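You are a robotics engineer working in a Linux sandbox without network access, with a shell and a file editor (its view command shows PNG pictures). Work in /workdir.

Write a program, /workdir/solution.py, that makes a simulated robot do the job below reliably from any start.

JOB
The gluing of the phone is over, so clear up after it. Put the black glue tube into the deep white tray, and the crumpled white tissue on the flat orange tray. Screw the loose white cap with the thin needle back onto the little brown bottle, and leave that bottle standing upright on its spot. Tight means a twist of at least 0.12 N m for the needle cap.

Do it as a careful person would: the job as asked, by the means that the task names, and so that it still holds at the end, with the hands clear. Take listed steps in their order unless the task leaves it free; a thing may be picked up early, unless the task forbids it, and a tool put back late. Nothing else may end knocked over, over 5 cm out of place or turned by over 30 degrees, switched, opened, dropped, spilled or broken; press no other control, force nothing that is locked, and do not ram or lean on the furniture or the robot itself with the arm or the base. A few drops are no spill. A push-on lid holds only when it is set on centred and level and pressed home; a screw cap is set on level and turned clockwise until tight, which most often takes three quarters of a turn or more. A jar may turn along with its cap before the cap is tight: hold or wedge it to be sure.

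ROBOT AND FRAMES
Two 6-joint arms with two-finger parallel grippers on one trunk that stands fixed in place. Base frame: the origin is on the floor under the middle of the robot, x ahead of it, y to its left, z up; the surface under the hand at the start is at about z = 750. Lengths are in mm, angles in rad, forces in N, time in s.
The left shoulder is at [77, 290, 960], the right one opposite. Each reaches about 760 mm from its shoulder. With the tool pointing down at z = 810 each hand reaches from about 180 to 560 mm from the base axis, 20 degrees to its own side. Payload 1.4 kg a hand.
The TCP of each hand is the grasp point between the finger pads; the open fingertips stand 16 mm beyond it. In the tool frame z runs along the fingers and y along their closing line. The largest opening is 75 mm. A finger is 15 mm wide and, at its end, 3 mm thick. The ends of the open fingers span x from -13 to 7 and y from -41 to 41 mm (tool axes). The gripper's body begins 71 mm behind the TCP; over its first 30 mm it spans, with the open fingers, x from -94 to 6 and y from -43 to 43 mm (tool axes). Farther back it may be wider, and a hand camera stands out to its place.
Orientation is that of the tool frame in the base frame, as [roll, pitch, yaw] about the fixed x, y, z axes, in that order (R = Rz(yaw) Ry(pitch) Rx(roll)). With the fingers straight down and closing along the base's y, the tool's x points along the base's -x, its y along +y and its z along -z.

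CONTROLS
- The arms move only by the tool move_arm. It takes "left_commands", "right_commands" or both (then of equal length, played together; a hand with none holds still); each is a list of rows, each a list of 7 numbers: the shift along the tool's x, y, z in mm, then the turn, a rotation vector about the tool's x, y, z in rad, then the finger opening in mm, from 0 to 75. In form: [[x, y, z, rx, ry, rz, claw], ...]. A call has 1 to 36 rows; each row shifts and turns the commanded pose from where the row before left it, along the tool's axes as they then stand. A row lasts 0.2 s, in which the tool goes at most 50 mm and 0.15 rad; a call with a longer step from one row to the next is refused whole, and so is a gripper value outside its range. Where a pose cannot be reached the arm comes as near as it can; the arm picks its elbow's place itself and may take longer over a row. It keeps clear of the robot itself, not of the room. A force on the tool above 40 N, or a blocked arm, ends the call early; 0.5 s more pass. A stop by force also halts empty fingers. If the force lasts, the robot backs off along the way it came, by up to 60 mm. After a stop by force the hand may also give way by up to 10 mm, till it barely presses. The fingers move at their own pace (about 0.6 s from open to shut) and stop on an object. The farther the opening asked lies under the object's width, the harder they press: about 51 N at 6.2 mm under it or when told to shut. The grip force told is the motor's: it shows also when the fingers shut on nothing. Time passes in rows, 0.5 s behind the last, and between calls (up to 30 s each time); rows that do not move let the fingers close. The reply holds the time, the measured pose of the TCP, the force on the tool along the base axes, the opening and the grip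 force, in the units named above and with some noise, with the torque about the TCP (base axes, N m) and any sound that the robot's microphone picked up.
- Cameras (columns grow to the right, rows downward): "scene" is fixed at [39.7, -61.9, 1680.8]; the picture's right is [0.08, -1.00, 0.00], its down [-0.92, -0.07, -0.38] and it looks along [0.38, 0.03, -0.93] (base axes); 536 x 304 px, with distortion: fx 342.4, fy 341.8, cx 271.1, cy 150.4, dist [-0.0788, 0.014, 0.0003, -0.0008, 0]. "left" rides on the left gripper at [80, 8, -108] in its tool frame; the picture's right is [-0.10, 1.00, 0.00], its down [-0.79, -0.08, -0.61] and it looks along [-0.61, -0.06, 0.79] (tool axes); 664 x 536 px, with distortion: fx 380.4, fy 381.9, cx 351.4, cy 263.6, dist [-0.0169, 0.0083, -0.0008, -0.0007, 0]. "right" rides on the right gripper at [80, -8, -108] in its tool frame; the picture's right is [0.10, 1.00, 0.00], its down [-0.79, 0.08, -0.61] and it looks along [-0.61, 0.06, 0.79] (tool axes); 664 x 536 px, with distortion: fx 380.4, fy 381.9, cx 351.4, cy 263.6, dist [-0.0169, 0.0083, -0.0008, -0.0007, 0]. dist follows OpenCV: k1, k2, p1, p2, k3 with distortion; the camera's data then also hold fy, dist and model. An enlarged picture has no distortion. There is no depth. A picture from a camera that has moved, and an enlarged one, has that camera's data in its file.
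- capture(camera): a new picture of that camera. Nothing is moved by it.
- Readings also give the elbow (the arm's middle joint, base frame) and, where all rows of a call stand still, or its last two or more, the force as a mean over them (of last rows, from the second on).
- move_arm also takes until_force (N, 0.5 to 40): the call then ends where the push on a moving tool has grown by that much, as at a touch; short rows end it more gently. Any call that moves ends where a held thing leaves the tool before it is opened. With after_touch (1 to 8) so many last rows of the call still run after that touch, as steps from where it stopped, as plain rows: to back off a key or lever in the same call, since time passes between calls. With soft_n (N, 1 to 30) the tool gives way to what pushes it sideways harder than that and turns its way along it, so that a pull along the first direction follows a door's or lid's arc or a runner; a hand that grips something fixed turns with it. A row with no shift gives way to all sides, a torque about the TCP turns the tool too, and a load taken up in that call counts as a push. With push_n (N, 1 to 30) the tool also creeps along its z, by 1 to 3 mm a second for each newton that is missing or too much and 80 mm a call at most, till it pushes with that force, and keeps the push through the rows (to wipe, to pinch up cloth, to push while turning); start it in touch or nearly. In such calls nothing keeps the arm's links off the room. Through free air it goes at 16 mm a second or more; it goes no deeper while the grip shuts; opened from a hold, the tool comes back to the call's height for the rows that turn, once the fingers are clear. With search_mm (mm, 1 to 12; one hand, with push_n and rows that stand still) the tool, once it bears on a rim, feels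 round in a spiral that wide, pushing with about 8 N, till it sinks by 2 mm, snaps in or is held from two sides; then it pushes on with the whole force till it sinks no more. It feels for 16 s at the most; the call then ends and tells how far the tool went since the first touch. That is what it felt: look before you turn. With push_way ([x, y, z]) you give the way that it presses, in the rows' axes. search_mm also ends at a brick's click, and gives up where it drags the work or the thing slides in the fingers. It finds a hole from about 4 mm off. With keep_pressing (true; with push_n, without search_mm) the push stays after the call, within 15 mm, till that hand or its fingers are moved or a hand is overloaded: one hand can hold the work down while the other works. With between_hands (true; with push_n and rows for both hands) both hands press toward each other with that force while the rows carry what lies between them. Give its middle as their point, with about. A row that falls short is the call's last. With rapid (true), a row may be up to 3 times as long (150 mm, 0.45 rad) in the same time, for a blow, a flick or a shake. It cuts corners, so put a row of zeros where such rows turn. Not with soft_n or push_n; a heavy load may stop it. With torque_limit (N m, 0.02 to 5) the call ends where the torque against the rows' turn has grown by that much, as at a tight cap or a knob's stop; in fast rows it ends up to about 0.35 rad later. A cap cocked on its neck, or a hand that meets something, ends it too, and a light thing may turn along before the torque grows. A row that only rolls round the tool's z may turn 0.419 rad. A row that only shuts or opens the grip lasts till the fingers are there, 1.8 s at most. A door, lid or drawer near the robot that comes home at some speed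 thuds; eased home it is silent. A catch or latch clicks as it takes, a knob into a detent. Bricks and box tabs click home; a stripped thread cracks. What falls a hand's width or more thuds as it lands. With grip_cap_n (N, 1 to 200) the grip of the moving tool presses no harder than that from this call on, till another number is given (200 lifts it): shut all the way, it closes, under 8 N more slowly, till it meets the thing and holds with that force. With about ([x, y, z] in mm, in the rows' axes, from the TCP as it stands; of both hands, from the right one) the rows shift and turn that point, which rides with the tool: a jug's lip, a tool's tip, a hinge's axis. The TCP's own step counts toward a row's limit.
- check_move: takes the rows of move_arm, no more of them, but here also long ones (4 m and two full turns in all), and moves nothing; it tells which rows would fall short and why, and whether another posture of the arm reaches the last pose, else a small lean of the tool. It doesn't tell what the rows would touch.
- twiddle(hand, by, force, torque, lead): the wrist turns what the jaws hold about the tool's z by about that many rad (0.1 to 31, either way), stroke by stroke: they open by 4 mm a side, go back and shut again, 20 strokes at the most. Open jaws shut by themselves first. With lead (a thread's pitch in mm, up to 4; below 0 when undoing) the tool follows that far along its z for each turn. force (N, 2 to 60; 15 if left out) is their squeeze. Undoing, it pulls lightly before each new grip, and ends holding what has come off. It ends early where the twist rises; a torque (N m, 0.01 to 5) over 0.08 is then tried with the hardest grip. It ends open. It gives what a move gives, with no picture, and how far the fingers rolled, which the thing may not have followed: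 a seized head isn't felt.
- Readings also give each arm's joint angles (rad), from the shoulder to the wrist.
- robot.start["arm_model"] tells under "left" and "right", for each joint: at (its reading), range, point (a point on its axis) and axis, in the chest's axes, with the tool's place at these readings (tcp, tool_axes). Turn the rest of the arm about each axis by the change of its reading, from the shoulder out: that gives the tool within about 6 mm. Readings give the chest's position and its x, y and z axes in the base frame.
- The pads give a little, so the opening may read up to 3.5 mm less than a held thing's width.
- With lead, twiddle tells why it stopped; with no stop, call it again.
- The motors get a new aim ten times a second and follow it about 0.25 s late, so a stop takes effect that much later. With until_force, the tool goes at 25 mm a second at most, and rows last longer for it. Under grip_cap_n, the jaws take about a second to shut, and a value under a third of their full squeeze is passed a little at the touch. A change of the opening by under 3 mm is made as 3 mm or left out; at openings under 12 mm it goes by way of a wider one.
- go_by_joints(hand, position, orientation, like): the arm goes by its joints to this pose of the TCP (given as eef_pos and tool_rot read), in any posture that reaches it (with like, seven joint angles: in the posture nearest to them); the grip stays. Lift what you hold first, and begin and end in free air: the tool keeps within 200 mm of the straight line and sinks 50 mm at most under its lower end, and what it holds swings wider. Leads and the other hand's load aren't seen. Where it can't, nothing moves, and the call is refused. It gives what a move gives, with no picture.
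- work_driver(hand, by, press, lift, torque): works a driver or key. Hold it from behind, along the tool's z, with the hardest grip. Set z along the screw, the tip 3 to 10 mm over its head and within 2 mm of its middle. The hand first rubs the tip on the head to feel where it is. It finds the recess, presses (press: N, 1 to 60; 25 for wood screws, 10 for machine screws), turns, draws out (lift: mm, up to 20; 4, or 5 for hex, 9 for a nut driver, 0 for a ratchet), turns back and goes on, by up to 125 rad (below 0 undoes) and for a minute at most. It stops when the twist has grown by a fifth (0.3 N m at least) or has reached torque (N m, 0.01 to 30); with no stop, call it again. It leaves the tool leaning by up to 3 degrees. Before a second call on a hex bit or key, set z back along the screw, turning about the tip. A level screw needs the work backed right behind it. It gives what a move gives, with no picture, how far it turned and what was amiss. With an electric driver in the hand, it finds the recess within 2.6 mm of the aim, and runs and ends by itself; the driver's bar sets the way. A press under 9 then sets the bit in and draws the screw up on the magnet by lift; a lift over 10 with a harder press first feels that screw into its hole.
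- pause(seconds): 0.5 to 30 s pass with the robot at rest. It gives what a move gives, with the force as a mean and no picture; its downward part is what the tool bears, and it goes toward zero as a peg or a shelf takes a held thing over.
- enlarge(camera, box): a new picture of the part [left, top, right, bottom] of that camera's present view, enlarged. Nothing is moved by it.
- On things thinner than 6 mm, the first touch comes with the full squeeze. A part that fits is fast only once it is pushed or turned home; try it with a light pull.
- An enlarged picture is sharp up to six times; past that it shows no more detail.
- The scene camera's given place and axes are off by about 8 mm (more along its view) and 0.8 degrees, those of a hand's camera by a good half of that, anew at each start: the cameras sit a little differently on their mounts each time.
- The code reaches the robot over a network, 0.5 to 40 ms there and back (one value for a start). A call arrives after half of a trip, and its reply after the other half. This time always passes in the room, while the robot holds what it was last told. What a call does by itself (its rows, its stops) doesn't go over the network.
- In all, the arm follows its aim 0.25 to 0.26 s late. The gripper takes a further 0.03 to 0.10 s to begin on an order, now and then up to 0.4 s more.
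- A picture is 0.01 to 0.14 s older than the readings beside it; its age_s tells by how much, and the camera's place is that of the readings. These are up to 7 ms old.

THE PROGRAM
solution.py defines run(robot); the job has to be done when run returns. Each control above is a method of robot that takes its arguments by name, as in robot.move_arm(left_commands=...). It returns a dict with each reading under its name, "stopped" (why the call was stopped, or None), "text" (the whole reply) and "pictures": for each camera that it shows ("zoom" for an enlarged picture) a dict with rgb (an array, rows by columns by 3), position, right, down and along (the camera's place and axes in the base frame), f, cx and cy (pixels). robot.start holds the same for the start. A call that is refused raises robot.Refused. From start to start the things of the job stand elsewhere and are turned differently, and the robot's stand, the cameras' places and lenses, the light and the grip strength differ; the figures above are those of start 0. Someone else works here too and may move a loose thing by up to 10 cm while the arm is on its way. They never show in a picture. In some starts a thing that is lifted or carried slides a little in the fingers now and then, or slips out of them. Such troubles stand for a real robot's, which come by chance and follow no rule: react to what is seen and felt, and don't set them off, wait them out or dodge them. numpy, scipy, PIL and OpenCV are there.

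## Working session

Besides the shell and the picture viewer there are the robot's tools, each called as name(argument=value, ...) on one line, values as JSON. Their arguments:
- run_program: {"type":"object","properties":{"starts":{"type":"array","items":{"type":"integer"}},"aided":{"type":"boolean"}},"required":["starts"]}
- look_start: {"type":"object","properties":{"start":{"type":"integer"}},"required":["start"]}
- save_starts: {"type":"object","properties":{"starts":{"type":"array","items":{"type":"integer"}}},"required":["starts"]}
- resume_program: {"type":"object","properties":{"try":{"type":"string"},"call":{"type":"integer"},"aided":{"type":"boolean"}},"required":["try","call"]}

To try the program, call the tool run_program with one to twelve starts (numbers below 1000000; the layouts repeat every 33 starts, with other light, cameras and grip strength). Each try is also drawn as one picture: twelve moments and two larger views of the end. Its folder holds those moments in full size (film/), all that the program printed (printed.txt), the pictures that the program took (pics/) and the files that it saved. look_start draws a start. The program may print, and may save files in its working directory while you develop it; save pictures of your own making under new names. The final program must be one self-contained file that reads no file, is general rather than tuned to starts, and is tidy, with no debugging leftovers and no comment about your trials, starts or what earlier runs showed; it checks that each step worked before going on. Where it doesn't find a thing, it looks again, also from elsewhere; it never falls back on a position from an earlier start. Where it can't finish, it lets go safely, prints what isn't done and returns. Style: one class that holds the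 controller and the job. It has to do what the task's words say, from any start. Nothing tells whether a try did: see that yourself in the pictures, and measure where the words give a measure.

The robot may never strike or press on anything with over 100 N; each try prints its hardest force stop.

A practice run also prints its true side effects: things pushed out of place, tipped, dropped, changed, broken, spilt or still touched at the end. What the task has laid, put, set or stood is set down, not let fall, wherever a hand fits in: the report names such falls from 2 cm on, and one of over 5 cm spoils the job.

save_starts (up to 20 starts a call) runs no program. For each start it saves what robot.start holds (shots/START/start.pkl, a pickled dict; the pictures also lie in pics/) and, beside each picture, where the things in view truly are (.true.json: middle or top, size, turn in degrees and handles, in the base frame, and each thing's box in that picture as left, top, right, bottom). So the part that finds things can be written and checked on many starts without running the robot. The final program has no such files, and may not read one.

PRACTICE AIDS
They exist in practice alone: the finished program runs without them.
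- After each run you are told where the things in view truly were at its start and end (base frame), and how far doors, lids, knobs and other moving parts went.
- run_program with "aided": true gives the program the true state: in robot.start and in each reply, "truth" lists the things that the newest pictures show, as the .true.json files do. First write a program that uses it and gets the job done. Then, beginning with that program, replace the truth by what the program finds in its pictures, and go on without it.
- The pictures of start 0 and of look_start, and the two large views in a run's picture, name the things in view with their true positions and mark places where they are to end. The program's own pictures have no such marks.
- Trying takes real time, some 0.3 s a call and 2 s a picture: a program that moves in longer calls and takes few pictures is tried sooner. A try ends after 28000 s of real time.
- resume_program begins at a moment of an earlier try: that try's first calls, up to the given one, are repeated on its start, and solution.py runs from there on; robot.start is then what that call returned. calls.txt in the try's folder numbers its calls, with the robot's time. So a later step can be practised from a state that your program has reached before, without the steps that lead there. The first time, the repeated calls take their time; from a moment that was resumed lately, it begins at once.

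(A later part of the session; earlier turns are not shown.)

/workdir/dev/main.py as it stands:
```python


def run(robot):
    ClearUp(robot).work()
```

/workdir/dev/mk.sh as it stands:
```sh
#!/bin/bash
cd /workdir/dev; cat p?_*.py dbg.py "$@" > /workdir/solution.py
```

```bash
cd /workdir && dev/mk.sh main.py && wc -l solution.py dev/p?_*.py dev/dbg.py dev/main.py && cat dev/p0_head.py dev/p1_geom.py
```

```text
  1700 solution.py
   128 dev/p0_head.py
   228 dev/p1_geom.py
   195 dev/p2_cam.py
   184 dev/p3_fit.py
   161 dev/p4_find.py
   254 dev/p5_plan.py
   369 dev/p6_cap.py
    66 dev/p7_job.py
   111 dev/dbg.py
     4 dev/main.py
  3400 total
"""Clears the bench after the gluing: tube into the white tray, tissue onto the orange tray, needle cap onto its bottle.

Poses are 4x4 matrices in the base frame, lengths in mm. The arms' readings are off by constant joint offsets and the
hand cameras sit off their given places, so both are first worked out from the pictures of a survey of the bench.
"""
from collections import Counter
from itertools import product
from types import SimpleNamespace as Bag

import cv2
import numpy as np
from scipy import ndimage
from scipy.spatial.transform import Rotation

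HANDS = ("left", "right")
JOINTS = [0, 1, 3, 4, 5, 6]             # the readings that belong to real joints
FRICTION = np.array([4.5, 8.5, 6.5, 4, 4.5, 4.5]) * 1e-3    # how far each joint trails its command, in rad
GIVE = 1 / np.array([80, 80, 80, 10, 10, 10])               # how far each yields to a load, in rad / N m
FLEX = np.array([0.9, 0.9, 0.9, 8, 8, 8]) * 1e-3            # how far each gives unread under a load, in rad / N m
FINE = [1, 3, 4]                        # the joints that make the last small moves
STRAIGHT = 0.55                         # with the elbow bent less than this, in rad, the hand is not where it is read
WRIST, SPAN = [-44, 0, -240], 555       # the wrist in the tool's frame, and how far from the shoulder it surely never gets
BACKLASH = 0.0022                       # half the free play of a joint, in rad
MASSES = np.array([1.47, 0.98, 0.47, 0.40, 0.72])           # of the links from the upper arm to the gripper, in kg
BENCH = 750.0
FAINT = 0.008                           # the change of tone a millimetre at which an edge counts by half
UP = np.array([0.0, 0.0, 1.0])
# A finger from its tip to its root, as (z, x of its back, thickness) in the tool's frame.
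FINGER = ((16, -4, 3), (5, -11, 6), (-5, -18, 10), (-15, -27, 13), (-25, -37, 17), (-40, -56, 22), (-48, -76, 25), (-52, -95, 28))
TIPS = [0, 0, 14]                       # between the fingertips, in the tool's frame

# Things that are round about their z: convex parts from the foot up, as ((radius, height), ...) and visible creases.
CAP = ((((9.2, 0.0), (9.2, 9.5), (7.6, 10.9)), ((1, False),)),
       (((4.95, 10.9), (4.4, 14.9), (1.85, 17.0)), ((1, False),)),
       (((0.44, 17.0), (0.44, 28.8)), ()))
BOTTLE = ((((14.0, 0.0), (15.6, 1.4), (15.6, 32.8), (14.1, 37.2), (9.8, 41.1), (6.0, 43.0)), ()),
          (((6.0, 43.0), (6.0, 49.0), (5.0, 49.0)), ((1, False), (2, True))))
TETHER = np.array([[-10, -2.4, 1.3], [-17, -2.9, -0.7], [-24, -2.6, -3.7], [-31, -1.8, -7.4], [-38, -1.0, -11.3],
                   [-45, -0.4, -15.0], [-51, 0.0, -18.0]])      # the stiff strap that leaves the cap toward its -x
CAP_LEAN = np.radians(18)               # the strap props the loose cap up so that it leans toward its +x
CAP_RISE = 9.2 * np.sin(CAP_LEAN)       # which lifts the middle of its foot by this much


def loop(length, width, count, square=0.0):
    """Points round an ellipse, or round a rectangle when square is near 1."""
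    turns = (np.arange(count) + 0.5) * 2 * np.pi / count
    points = np.c_[np.cos(turns), np.sin(turns)]
    return points / (square * np.abs(points).max(1, keepdims=True) + 1 - square) * [length / 2, width / 2]


def rim(length, width, radius, step):
    """Evenly spaced points round a rectangle with rounded corners."""
    turns = np.linspace(0, 2 * np.pi, 41) + 0.01
    ways = np.c_[np.cos(turns), np.sin(turns)]
    points = np.sign(ways) * [length / 2 - radius, width / 2 - radius] + radius * ways
    along = np.r_[0, np.linalg.norm(np.diff(points, axis=0), axis=1).cumsum()]
    return np.stack([np.interp(np.arange(0, along[-1], step), along, values) for values in points.T], 1)


def sides(start, end, count):
    """Points on a line and on its mirror image."""
    line = np.linspace(start, end, count)
    return np.r_[line, line * [1, -1]]


TUBE, TISSUE, WHITE_TRAY, ORANGE_TRAY, BROWN_BOTTLE, NEEDLE_CAP = NAMES = (
    "glue tube", "tissue", "white tray", "orange tray", "bottle", "needle cap")
# The things from above: size, the level at which they are sharpest, the turn after which they look the same,
# and marks as (feature, weight, points).
KINDS = {
    TUBE: Bag(size=(142, 39, 28), level=12, symmetry=2 * np.pi, least=0.5, marks=(
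        ("inked", 0.25, np.r_[sides((-58, 12), (33, 8), 10), sides((-58, 4), (33, 3), 6)]), ("dark", 0.2, sides((-58, 15), (33, 10), 14)),
        ("inked", -0.35, np.r_[sides((-66, 26), (42, 21), 14), sides((-70, 3), (-70, 16), 3), sides((46, 8), (46, 16), 3)]),
        ("bare", -0.1, sides((44, 3), (68, 3), 5)), ("bare", 0.1, sides((-84, 2), (-96, 8), 5)))),
    TISSUE: Bag(size=(80, 64, 22), level=12, symmetry=np.pi, least=0.4, marks=(
        ("white", 0.4, np.r_[loop(68, 52, 24), loop(44, 32, 12)]), ("white", -0.35, loop(92, 76, 28)),
        ("rough", 0.1, np.r_[loop(30, 24, 10), loop(12, 12, 4)]), ("bare", 0.15, loop(116, 100, 24)))),
    WHITE_TRAY: Bag(size=(215, 125, 32), level=28, symmetry=np.pi, least=0.45, marks=(
        ("across", -0.42, sides((-95, 61.5), (95, 61.5), 25)), ("across", 0.28, sides((50, 106.5), (-50, 106.5), 14)[:, ::-1]),
        ("ridge", 0.1, rim(211, 121, 11, 8)), ("ridge", -0.08, rim(196, 106, 5, 12)), ("plain", 0.12, rim(196, 106, 5, 16)))),
    ORANGE_TRAY: Bag(size=(118, 76, 11), level=9, symmetry=np.pi, least=0.5, marks=(
        ("orange", 0.5, loop(112, 70, 40, 0.9)), ("orange", -0.5, loop(125, 83, 40, 0.9)))),
    BROWN_BOTTLE: Bag(size=(32, 32, 72), level=20, symmetry=0.1, least=0.4, marks=(
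        ("brown", 0.55, np.r_[loop(22, 22, 12), loop(8, 8, 4)]), ("brown", -0.2, loop(56, 56, 16)),
        ("bare", 0.25, loop(84, 84, 20)))),
    NEEDLE_CAP: Bag(size=(20, 20, 31), level=8, symmetry=0.1, least=1.4, marks=(
        ("rough", 0.4, np.r_[loop(14, 14, 10), loop(5, 5, 4)]), ("plain", 0.15, loop(12, 12, 8)),
        ("bare", 0.45, np.r_[loop(46, 46, 16), loop(66, 66, 16)])))}
# How the things that go into the trays are held: the opening before, in and after the grip, the hardest squeeze, how far
# above the touch they are let go, and the holds to choose from as (pitch of the fingers, mm short of the thing's middle).
HOLDS = [(pitch, 0) for pitch in np.radians([0, 10, -10, 20, 30, 38])]
GRIPS = {TUBE: Bag(wide=62, shut=0, loose=48, squeeze=28, above=0, holds=HOLDS + [(np.radians(34), 25)]),
         TISSUE: Bag(wide=75, shut=26, loose=68, squeeze=28, above=10, holds=HOLDS)}
ASLANT = 0.42                           # a cap that leans more than this in the fingers, in rad, is not seen well enough
SEATED = 43.0                           # the height of the cap's foot when it is screwed down
PRESS = 12                              # in N, what keeps the standing bottle from turning along with its cap
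TWIST = 0.25                            # in N m, twice what the cap needs
WRING = 1.05                            # how far one hand turns the cap, in rad, before the other grips the bottle anew
CAP_WIDE = 44                           # the opening with which the fingers go round the loose cap
MARGIN = 8                              # kept from everything that stands on the bench
CLUTTER = 90                            # the height taken for things that are not known
TALLEST = 125                           # the height at which they are passed over
PLATE = Bag(front=166, low=788, high=858)   # the slab that the arms stand on, which overhangs the bench
AREA = np.array([[440, 0], [300, 380]])     # the middle and half the size of the part of the bench in reach


class Setback(Exception):
    """A step did not work out."""


class BadHold(Setback):
    """What a hand holds has to be laid down and taken anew."""


class ClearUp:
    def __init__(self, robot):
        self.robot = robot
        self.state = dict(robot.start)
        self.bench = BENCH
        self.things = {}
        self.clutter = None
        self.lost = False               # a thing is missing, so that a new survey is due
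        self.tried = Counter()          # how often each way of taking a thing has been tried
        self.strap = 0.0                # the way that the strap points once the cap is on
        self.stand = None               # where the bottle stood before it was capped
        self.twist = 0.0                # the most that the cap has been turned with, in N m
        self.arms = {hand: self.read_arm(hand) for hand in HANDS}

    # ---------------------------------------------------------------- poses and kinematics

    @staticmethod
    def frame(position=(0, 0, 0), turn=(0, 0, 0)):
        """A pose from a position and a rotation vector or matrix."""
        pose = np.eye(4)
        turn = np.array(turn, float)
        pose[:3, :3] = turn if turn.ndim == 2 else cv2.Rodrigues(turn)[0]
        pose[:3, 3] = position
        return pose

    @staticmethod
    def turn_of(pose):
        return Rotation.from_matrix(pose[:3, :3]).as_rotvec()

    @staticmethod
    def carry(pose, points):
        return np.asarray(points, float) @ pose[:3, :3].T + pose[:3, 3]

    @staticmethod
    def bearing(way):
        return np.arctan2(way[1], way[0])

    @staticmethod
    def wrap(angle, period=2 * np.pi):
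        return (angle + period / 2) % period - period / 2

    def heading(self, pose):
        """The way that the camera of a tool at this pose faces."""
        return self.bearing(pose[:3, 1]) - np.pi / 2

    def tool(self, position, heading=0.0, pitch=0.0, roll=0.0):
        """A tool pose: the camera faces along the heading, and pitch swings the fingers from down to ahead."""
        return self.frame(position, Rotation.from_euler("ZYX", [heading, -pitch, roll]).as_matrix() * [-1, 1, -1])

    def shifted(self, pose, shift):
        return self.frame(shift) @ pose

    def reading(self, hand):
        turn = Rotation.from_euler("xyz", self.state[hand + "_tool_rot"]).as_matrix()
        return self.frame(self.state[hand + "_eef_pos"], turn)

    def joints(self, hand):
        """The joint readings, made finer by the tool's pose. The first joint bears no weight and lags by its play."""
        arm = self.arms[hand]
        angles = self.invert(hand, self.reading(hand), np.array(self.state[hand + "_joint angles"])[JOINTS])[0]
        angles[0] = arm.swivel = np.clip(arm.swivel, angles[0] - BACKLASH, angles[0] + BACKLASH)
        return angles

    def camera_reading(self, picture):
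        axes = np.array([picture["right"], picture["down"], picture["along"]]).T
        return self.frame(picture["position"], Rotation.from_matrix(axes).as_matrix())

    def read_arm(self, hand):
        model = self.state["arm_model"][hand]
        chest = self.frame(self.state["chest position"], np.array(self.state["chest axes"]).T)
        axes = np.array(model["axis"])[JOINTS] @ chest[:3, :3].T
        home = chest @ self.frame(model["tcp"], Rotation.from_matrix(np.array(model["tool_axes"]).T).as_matrix())
        mount = np.linalg.inv(self.reading(hand)) @ self.camera_reading(self.state["pictures"][hand])
        return Bag(at=np.array(model["at"])[JOINTS], limits=np.array(model["range"])[JOINTS], home=home,
                   axes=axes / np.linalg.norm(axes, axis=1, keepdims=True),
                   points=self.carry(chest, np.array(model["point"])[JOINTS]), given_mount=mount, mount=mount,
                   offsets=np.zeros(6), lead=np.zeros(6), press=0.0, swivel=model["at"][0], opening=75.0,
                   load=None, parked=False, side=1 if hand == "left" else -1)

    def chain(self, hand, angles):
        """The tool's pose at these joint angles, and a point on each joint's axis with that axis."""
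        arm, pose, points, axes = self.arms[hand], np.eye(4), [], []
        for point, axis, change in zip(arm.points, arm.axes, angles - arm.at):
            points.append(self.carry(pose, point))
            axes.append(pose[:3, :3] @ axis)
            turn = cv2.Rodrigues(axis * change)[0]
            pose = pose @ self.frame(point - turn @ point, turn)
        return pose @ arm.home, np.array(points), np.array(axes)

    def sag(self, hand, angles):
        """How far the arm's own weight turns each joint beyond its reading."""
        pose, points, axes = self.chain(hand, angles)
        middles = np.array([points[1:3].mean(0), points[2:4].mean(0), points[4], points[5], self.carry(pose, [-44, 0, -95])])
        levers = np.cross(axes[:, None], middles - points[:, None])[..., 2]
        loads = -9.81e-3 * np.triu(levers, -1) @ MASSES
        return FLEX * loads + BACKLASH * np.tanh(loads / 0.1)

    def invert(self, hand, pose, angles):
        for _ in range(20):
            now, points, axes = self.chain(hand, angles)
            miss = np.r_[pose[:3, 3] - now[:3, 3], 200 * cv2.Rodrigues(pose[:3, :3] @ now[:3, :3].T)[0].ravel()]
            if np.linalg.norm(miss) < 0.02:
                return angles, True
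            slope = np.r_[np.cross(axes, now[:3, 3] - points).T, 200 * axes.T]
            step = np.linalg.solve(slope.T @ slope + 20 * np.eye(6), slope.T @ miss)
            angles = angles + step * min(1.0, 0.5 / np.abs(step).max())
        return angles, False

    def solve(self, hand, pose):
        """The joint readings that truly put the tool at this pose, and their room to the limits (below 0: none)."""
        arm = self.arms[hand]
        if np.linalg.norm(self.carry(pose, WRIST) - arm.points[0] - 40 * UP) > SPAN:
            return arm.at, -1.0
        outward, heading = self.bearing(pose[:3, 3] - arm.points[0]), self.heading(pose)
        first = np.array([-outward, 0.6, 1.7, 0.9, np.pi / 2, self.wrap(heading - outward)])
        angles, solved = self.invert(hand, pose, first)
        angles = angles - arm.offsets - self.sag(hand, angles - arm.offsets)
        angles -= 2 * np.pi * np.round((angles - arm.limits.mean(1)) / (2 * np.pi))
        room = min((angles - arm.limits[:, 0]).min(), (arm.limits[:, 1] - angles).min(), (angles[2] - STRAIGHT) / 2)
        return angles, room if solved else -1.0

    def solve_or_fail(self, hand, pose):
        angles, room = self.solve(hand, pose)
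        if room < 0:
            raise Setback(f"the {hand} arm does not reach {pose[:3, 3].round()}")
        return angles

    def reaches(self, hand, *poses):
        return all(self.solve(hand, pose)[1] > 0.05 for pose in poses)

    def levers(self, hand, angles):
        """How the fingertips move with each joint, in mm / rad."""
        pose, points, axes = self.chain(hand, angles)
        return np.cross(axes, self.carry(pose, TIPS) - points)

    def true_tool(self, hand, angles=None):
        angles = self.joints(hand) if angles is None else angles
        return self.chain(hand, angles + self.arms[hand].offsets + self.sag(hand, angles))[0]

    # ---------------------------------------------------------------- moving

    def call(self, control, **arguments):
        reply = getattr(self.robot, control)(**arguments)
        self.state.update(reply)
        return reply

    def play(self, hand, postures, pace=1.0, rest=0, press=0.0, **options):
        """Takes the arm through these joint postures, from where it is. Tells why it was stopped, if it was.

        Friction keeps each joint behind its command, so the command leads it in the way that it is to go. It also
        leads the soft joints by what makes the fingertips press straight down with this force.
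        """
        def pressing(angles, force):
            return -1e-3 * force * GIVE * self.levers(hand, angles)[:, 2]

        arm, angles = self.arms[hand], self.joints(hand)
        arm.parked = False
        lead, aims = arm.lead, [angles + arm.lead + pressing(angles, arm.press)]
        for before, after in zip([angles, *postures], postures):
            way = np.sign(after - before) * (np.abs(after - before) > 0.001)
            lead = np.where(way * lead < 0.6 * FRICTION * way ** 2, way * FRICTION, lead)
            aims.append(after + lead + pressing(after, press))
        poses, rows = [self.chain(hand, aim)[0] for aim in aims], []
        for before, after in zip(poses, poses[1:]):
            step = np.linalg.inv(before) @ after
            turn = self.turn_of(step)
            count = int(max(np.linalg.norm(step[:3, 3]) / 45, np.linalg.norm(turn) / 0.14) / pace) + 1
            for k in range(count):
                shift = cv2.Rodrigues(-turn * k / count)[0] @ step[:3, 3] / count
                rows.append([*shift.tolist(), *(turn / count).tolist(), float(arm.opening)])
        rows += [[0.0] * 6 + [float(arm.opening)]] * rest
        stopped = None
        while rows and not stopped:
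            stopped = self.call("move_arm", **{hand + "_commands": rows[:36]}, **options)["stopped"]
            rows = rows[36:]
        arm.press = (press if postures else arm.press) * (not stopped)
        lag = aims[-1] - self.joints(hand) - pressing(aims[-1], arm.press)
        arm.lead = np.clip(lag, -2 * FRICTION, 2 * FRICTION) * (not stopped)
        return stopped

    def follow(self, hand, postures, **options):
        stopped = self.play(hand, postures, **options)
        if stopped:
            raise Setback(f"the {hand} arm was stopped: {stopped}")
        if postures and np.linalg.norm(self.offset(hand, self.true_tool(hand, postures[-1]))) > 18:
            raise Setback(f"the {hand} arm fell short")

    def postures(self, hand, poses):
        return [self.solve_or_fail(hand, pose) for pose in poses]

    def line(self, hand, pose, **options):
        """A straight move of the tool."""
        self.follow(hand, self.postures(hand, [pose]), **options)

    def between(self, hand, start, end):
        """Postures that lead evenly from one to another."""
        goal, here = self.chain(hand, end)[0], self.chain(hand, start)[0]
        span = max(np.linalg.norm(goal[:3, 3] - here[:3, 3]) / 34, np.abs(end - start).max() / 0.11,
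                   np.linalg.norm(self.turn_of(np.linalg.inv(here) @ goal)) / 0.11)
        return list(np.linspace(start, end, int(span) + 2)[1:])

    def swing(self, hand, pose):
        """A move through free air."""
        self.follow(hand, self.between(hand, self.joints(hand), self.solve_or_fail(hand, pose)), rest=1)

    def offset(self, hand, pose):
        """The way from the fingertips to where this pose has them."""
        return self.carry(pose, TIPS) - self.carry(self.true_tool(hand), TIPS)

    def inch(self, hand, pose, **options):
        """A small move of the fingertips to a pose. Joints stick and slip, so as few as will do take part."""
        angles = self.joints(hand)
        angles[FINE] += np.linalg.solve(self.levers(hand, angles)[FINE].T, self.offset(hand, pose))
        self.follow(hand, [angles], pace=0.15, rest=1, **options)

    def settle(self, hand, pose, within=0.8):
        """Corrects for the joints' friction and sag until the downward fingers are at the pose."""
        for _ in range(5):
            miss = np.linalg.norm(self.offset(hand, pose) * [1, 1, 0.6])
            if miss > 5 or np.linalg.norm(self.turn_of(np.linalg.inv(pose) @ self.true_tool(hand))) > 0.025:
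                self.line(hand, pose, pace=0.3, rest=1)
            elif miss > within:
                self.inch(hand, pose)

    def grip(self, hand, opening, **options):
        self.arms[hand].opening = opening
        self.play(hand, [], rest=2, **options)

    def relax(self, hand):
        """Sets the command to where the arm is, so that it does not spring when it lets go."""
        try:
            self.call("go_by_joints", hand=hand, position=self.state[hand + "_eef_pos"],
                      orientation=self.state[hand + "_tool_rot"], like=self.state[hand + "_joint angles"])
        except self.robot.Refused:
            self.play(hand, [self.joints(hand)])
        self.arms[hand].lead, self.arms[hand].press = np.zeros(6), 0.0

    def touch(self, hand, force=3, rows=7):
        """Creeps straight down until the hand, or what it holds, rests on something."""
        self.follow(hand, [], rest=rows, push_n=force, push_way=(-self.true_tool(hand)[2, :3]).tolist())
        self.relax(hand)
```

```bash
cd /workdir && cat dev/p5_plan.py
```

```text
    # ---------------------------------------------------------------- keeping clear

    def outside(self, name, pose, points):
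        """How far these points lie outside a thing's footprint."""
        return (np.abs(self.carry(np.linalg.inv(pose), points)[..., :2]) - np.array(KINDS[name].size[:2]) / 2).max(-1)

    def solids(self, name, pose):
        """Points all over a thing at this pose, in convex groups."""
        def rings(*profile):
            return np.concatenate([np.c_[loop(2 * radius, 2 * radius, 12), np.full(12, height)] for radius, height in profile])

        length, width, height = KINDS[name].size
        if name in GRIPS:
            parts = [np.array(list(product(np.linspace(-length / 2, length / 2, 7), (-width / 2, width / 2), (0, height))))]
        else:
            parts = [rings((9.9, -0.3), (9.9, 11), (1, 29)), np.concatenate([TETHER + [0, y, z] for y in (-2, 2) for z in (-1, 1)])]
        if name == BROWN_BOTTLE:
            parts.append(rings((16, -SEATED), (16, -10), (7, 0)))
        return [self.carry(pose, part) for part in parts]

    def hull(self, pose, opening, load=None):
        """Points all over the hand and its load."""
        points = [(x, side * (opening / 2 + y), z) for z, back, thick in FINGER for side in (-1, 1)
                  for x, wide in ((7, 0.5), (back / 3, 1), (back, 0.5)) for y in (0, max(3, wide * thick))]
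        points += product((6, -44, -94), (-60, -20, 20, 60), (-65,))
        points += product((30, 72, 104), (-25, 0, 25), (-104, -138))
        points += product((-10,), (-30, 30), (-170, -240))
        return np.concatenate([self.carry(pose, points), *(self.solids(load.name, pose @ load.pose) if load else ())])

    def risk(self, points, skip=(), clutter=CLUTTER):
        """By how much, all told, these points come too near to what stands on the bench."""
        heights = np.zeros(len(points))
        if self.clutter:
            cells = (points[:, 1::-1] - self.clutter.corner[::-1]) / self.clutter.step
            heights = clutter * ndimage.map_coordinates(self.clutter.taken, cells.T, order=0, mode="nearest")
        over = (points[:, 0] < PLATE.front + MARGIN) & (points[:, 2] > PLATE.low - MARGIN)
        heights = np.where(over, PLATE.high + MARGIN - self.bench, heights * (points[:, 0] > PLATE.front + 20))
        for name, pose in self.things.items():
            if name not in skip:
                outside = self.outside(name, pose, points)
                near = (outside < MARGIN) & ((outside > -MARGIN - 7) | (name != WHITE_TRAY))
                heights = np.maximum(heights, near * (KINDS[name].size[2] + MARGIN))
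        return np.maximum(heights + self.bench - points[:, 2], 0).sum()

    def raised(self, hand, pose, height):
        """The pose lifted, and drawn in toward the shoulder as far as the arm needs, or else with the fingers swung out."""
        inward = (self.arms[hand].points[0] - pose[:3, 3]) * [1, 1, 0]
        inward /= np.linalg.norm(inward)
        for swing, back in product((0, 0.12, 0.25), range(0, 300, 10)):
            lifted = self.frame(pose[:3, 3] + inward * back + UP * height, np.cross(UP, inward) * swing) @ self.frame(turn=pose[:3, :3])
            if self.reaches(hand, lifted):
                return lifted
        raise Setback(f"the {hand} arm does not reach above {pose[:3, 3].round()}")

    def is_clear(self, hand, pose):
        arm = self.arms[hand]
        return not self.risk(self.hull(pose, arm.opening, arm.load), [arm.load and arm.load.name], TALLEST)

    def above(self, hand, pose, height):
        """The pose lifted by this much, or as much more as keeps the hand clear."""
        while height < TALLEST + 20 and not self.is_clear(hand, self.raised(hand, pose, height)):
            height += 15
        return self.raised(hand, pose, height)

    def travel(self, hand, goal, pace=1.0):
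        """Up, across and down to a pose, no higher than needed."""
        here, start, end = self.true_tool(hand), self.joints(hand), self.solve_or_fail(hand, goal)
        for level in max(here[2, 3], goal[2, 3]) + np.arange(0, 210, 15):
            tops = [self.solve_or_fail(hand, self.raised(hand, pose, level - pose[2, 3])) if level > pose[2, 3] + 5 else angles
                    for pose, angles in ((here, start), (goal, end))]
            across = self.between(hand, *tops)
            if level > self.bench + TALLEST + 60 or all(self.is_clear(hand, self.true_tool(hand, angles)) for angles in across[:-1]):
                break
        self.follow(hand, self.between(hand, start, tops[0]) + across + self.between(hand, tops[1], end), pace=pace, rest=1)

    # ---------------------------------------------------------------- the tube and the tissue

    def stance(self, hand, name, places, hold, skip):
        """The best reachable way to have the fingers round this thing at one of these (cost, pose), as (cost, tool, pose)."""
        grip, (pitch, short), options, shoulder = GRIPS[name], hold, [], self.arms[hand].points[0]
        for roll in np.radians([0, 8, -8, 15, -15]) if name == TUBE else [0]:
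            held = self.tool([0, 0, 0], 0, pitch, roll)
            held[:3, 3] = self.carry(held, [-2, 0, -8]) * [1, 1, 0] + [-short, 0, 2 - self.hull(held, grip.wide)[:12, 2].min()]
            for (cost, place), flip in product(places, (0, np.pi)):
                pose = place @ self.frame(turn=UP * flip) @ held
                if abs(self.wrap(self.heading(pose) - self.bearing(place[:3, 3] - shoulder))) < 2.1:
                    options.append((cost + 4 * abs(pitch) + short / 10 + 12 * abs(roll), pose, place))
        best = (40, None)
        for cost, pose, place in sorted(options, key=lambda option: option[0]):
            if cost < best[0] and self.reaches(hand, self.shifted(pose, 25 * UP), pose):
                points = np.concatenate([self.hull(pose, grip.wide), *self.solids(name, self.shifted(place, UP))])
                best = min(best, (cost + self.risk(points, skip) / 20, pose, place), key=lambda option: option[0])
        return best if best[0] < 40 else None

    def turned(self, name, pose):
        """The ways in which this thing may be taken to lie, as (cost, pose). The tissue is nearly round."""
        turns = np.radians(np.arange(-45, 46, 15)) if name == TISSUE else [0]
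        return [(3 * np.sin(turn) ** 2, pose @ self.frame(turn=UP * turn)) for turn in turns]

    def berths(self, name, tray):
        """Where this thing may be laid in its tray, as (cost, pose)."""
        if name == TISSUE:
            return [(cost + abs(x) / 8, pose) for x in (0, 14, -14)
                    for cost, pose in self.turned(name, self.where(tray) @ self.frame([x, 0, 0]))]
        places = [(abs(x) / 15 + abs(y) / 10 + abs(turn) / 10, self.where(tray) @ self.frame([x, y, 3], UP * np.radians(turn)))
                  for x, y, turn in product((0, 12, -12, 22, -22), (0, 10, -10, 20, -20), (0, 8, -8, 16, -16, 24, -24))]
        return [(cost, pose) for cost, pose in places if self.outside(tray, self.things[tray], self.solids(name, pose)[0]).max() < -12]

    def stale(self, name, hand, hold):
        """A cost on ways that have been tried before, so that a new try differs from the last."""
        return self.tried[name, hand] + 2 * self.tried[name, hand, hold]

    def berthing(self, hand, name, tray, hold):
        return self.stance(hand, name, self.berths(name, tray), hold, [name, tray if name == TISSUE else None])

    def route(self, name, tray, pose, hands=HANDS):
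        """The best way for one hand to take this thing from this pose to its tray, as (cost, hand, hold, tool)."""
        ways = []
        for hand, hold in product(hands, GRIPS[name].holds):
            if not ways or 8 * abs(hold[0]) + hold[1] / 5 < min(way[0] for way in ways):
                take = self.stance(hand, name, self.turned(name, pose), hold, [name])
                lay = take and self.berthing(hand, name, tray, hold)
                if lay:
                    ways.append((take[0] + lay[0] + self.stale(name, hand, hold), hand, hold, take[1]))
        return min(ways, key=lambda way: way[0], default=None)

    def first_leg(self, name):
        """The best way to take up a thing that no one hand can bring to its tray."""
        takes = [(self.stance(hand, name, self.turned(name, self.where(name)), hold, [name]), hand, hold)
                 for hand, hold in product(HANDS, GRIPS[name].holds)]
        ways = [(take[0] + self.stale(name, hand, hold), hand, hold, take[1]) for take, hand, hold in takes if take]
        if not ways:
            raise Setback(f"the {name} is out of reach")
        return min(ways, key=lambda way: way[0])

    def bare_places(self, hand, shoulder, half):
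        """Poses that face away from this shoulder with so much bare bench round them, as (cost, pose), the nearest first."""
        places, here = [], self.true_tool(hand)[:3, 3]
        patch = list(product(*(np.linspace(-reach, reach, reach // 8 + 1) for reach in half), (1,)))
        for x, y in product(range(260, 620, 30), range(-240, 241, 30)):
            place = np.array([x, y, self.bench])
            pose = self.frame(place, UP * self.bearing(place - shoulder))
            if not self.risk(self.carry(pose, patch), [self.arms[hand].load.name]):
                places.append((np.linalg.norm(place - here) / 100, pose))
        return sorted(places, key=lambda place: place[0])

    def relay(self, hand, name, tray, hold):
        """A bare place where this hand can lay the thing down for the other one to take it to its tray."""
        other, ways = HANDS[hand == "left"], []
        for place in self.bare_places(hand, self.arms[other].points[0], (90, 45)):
            lay = self.stance(hand, name, [place], hold, [name])
            onward = lay and self.route(name, tray, place[1], [other])
            if onward:
                ways.append((lay[0] + onward[0], *lay[1:]))
            if len(ways) == 4:
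                break
        return min(ways, key=lambda way: way[0], default=None)

    def close_in(self, hand, name, pose, heights):
        """Brings the hand toward a pose at this thing, which it looks at from each height. Returns the pose, corrected."""
        for height in heights:
            last = self.where(name)
            self.travel(hand, self.above(hand, pose, height))
            self.see(hand, name)
            if self.strayed(name, self.things[name], last):
                raise Setback(f"the {name} has been moved")
            pose = self.things[name] @ np.linalg.inv(last) @ pose
        return pose

    def holds(self, hand):
        return self.state[hand + "_gripper_force"] > 1.2 and self.state[hand + "_opening"] > 8

    def pick(self, name, tray):
        grip = GRIPS[name]
        _, hand, hold, pose = self.route(name, tray, self.where(name)) or self.first_leg(name)
        self.trace("pick", hand, hold, pose)  # DBG
        self.tried.update([(name, hand), (name, hand, hold)])
        self.make_way(hand)
        self.arms[hand].opening = grip.wide
        pose = self.close_in(hand, name, pose, (115, 40))
        self.travel(hand, self.shifted(pose, 28 * UP), pace=0.5)
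        self.settle(hand, self.shifted(pose, 28 * UP), 1.5)
        self.line(hand, self.shifted(pose, 7 * UP), pace=0.25, rest=1)
        self.touch(hand)
        pose[2, 3] = self.true_tool(hand)[2, 3] + 2
        self.line(hand, pose, pace=0.2, rest=1)
        self.grip(hand, grip.shut, grip_cap_n=grip.squeeze)
        self.trace("grip", hand)  # DBG
        if not self.holds(hand):
            raise Setback(f"the fingers missed the {name}")
        lying = self.shifted(self.things[name], UP * (self.hull(pose, grip.wide)[:12, 2].min() - 2 - self.bench))
        self.arms[hand].load = Bag(name=name, pose=np.linalg.inv(pose) @ lying, hold=hold, home=pose)
        self.line(hand, self.raised(hand, pose, 25), pace=0.3, rest=1)
        return hand

    def lay(self, hand, pose):
        """Sets the load down from above this pose and lets go."""
        arm = self.arms[hand]
        name, grip = arm.load.name, GRIPS.get(arm.load.name, Bag(loose=CAP_WIDE, above=0))
        self.travel(hand, self.raised(hand, pose, 42))
        self.line(hand, self.shifted(pose, 22 * UP), pace=0.4)
        self.line(hand, self.shifted(pose, 10 * UP), pace=0.25, rest=1)
        self.touch(hand)
        self.trace("touch", hand)  # DBG
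        if grip.above:
            self.line(hand, self.shifted(self.true_tool(hand), grip.above * UP), pace=0.2, rest=1)
        lying, arm.load = self.true_tool(hand) @ arm.load.pose, None
        heading = self.bearing(lying[:3, 0])
        self.things[name], self.strap = self.frame([*lying[:2, 3], self.bench], UP * heading), heading + np.pi
        if name == NEEDLE_CAP:
            self.things[name] = self.resting_cap(lying[:3, 3], heading)
        for opening in np.linspace(self.state[hand + "_opening"], grip.loose, 4)[1:]:
            self.grip(hand, opening)
        self.withdraw(hand)

    def withdraw(self, hand, height=100):
        here = self.true_tool(hand)
        self.line(hand, self.raised(hand, here, 30), pace=0.3)
        self.line(hand, self.raised(hand, here, height), pace=0.7, rest=1)

    def put(self, hand, name, tray):
        load = self.arms[hand].load
        if not self.holds(hand):
            raise Setback(f"the {name} has slipped out")
        way = self.berthing(hand, name, tray, load.hold)
        self.trace("put", way)  # DBG
        if way:
            height = max(45, self.bench + 165 - (way[1] @ self.arms[hand].mount)[2, 3])
            pose = self.close_in(hand, tray, way[1], [height])
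        else:
            way = self.relay(hand, name, tray, load.hold)
            self.trace("relay", way)  # DBG
            pose = way[1] if way else load.home
        self.lay(hand, pose)

    def lies_in(self, name, tray):
        """Whether the thing, by its last sighting, lies wholly inside the white tray or mainly on the orange one."""
        points = self.solids(name, self.where(name))[0] if name == TUBE else self.where(name)[:3, 3]
        return self.outside(tray, self.where(tray), points).max() < (-2 if name == TUBE else -20)

    def bring(self, name, tray):
        """One try at bringing a thing to its tray. Tells whether it is there."""
        if not self.holder() and self.lies_in(name, tray):
            return True
        hand = self.holder() or self.pick(name, tray)
        self.put(hand, name, tray)
        self.see(hand, name)
        if self.outside(tray, self.things[tray], self.things[name][:3, 3]) < 30:
            self.see(hand, tray)
        return self.lies_in(name, tray)

    def holder(self):
        return next((hand for hand in HANDS if self.arms[hand].load), None)
```

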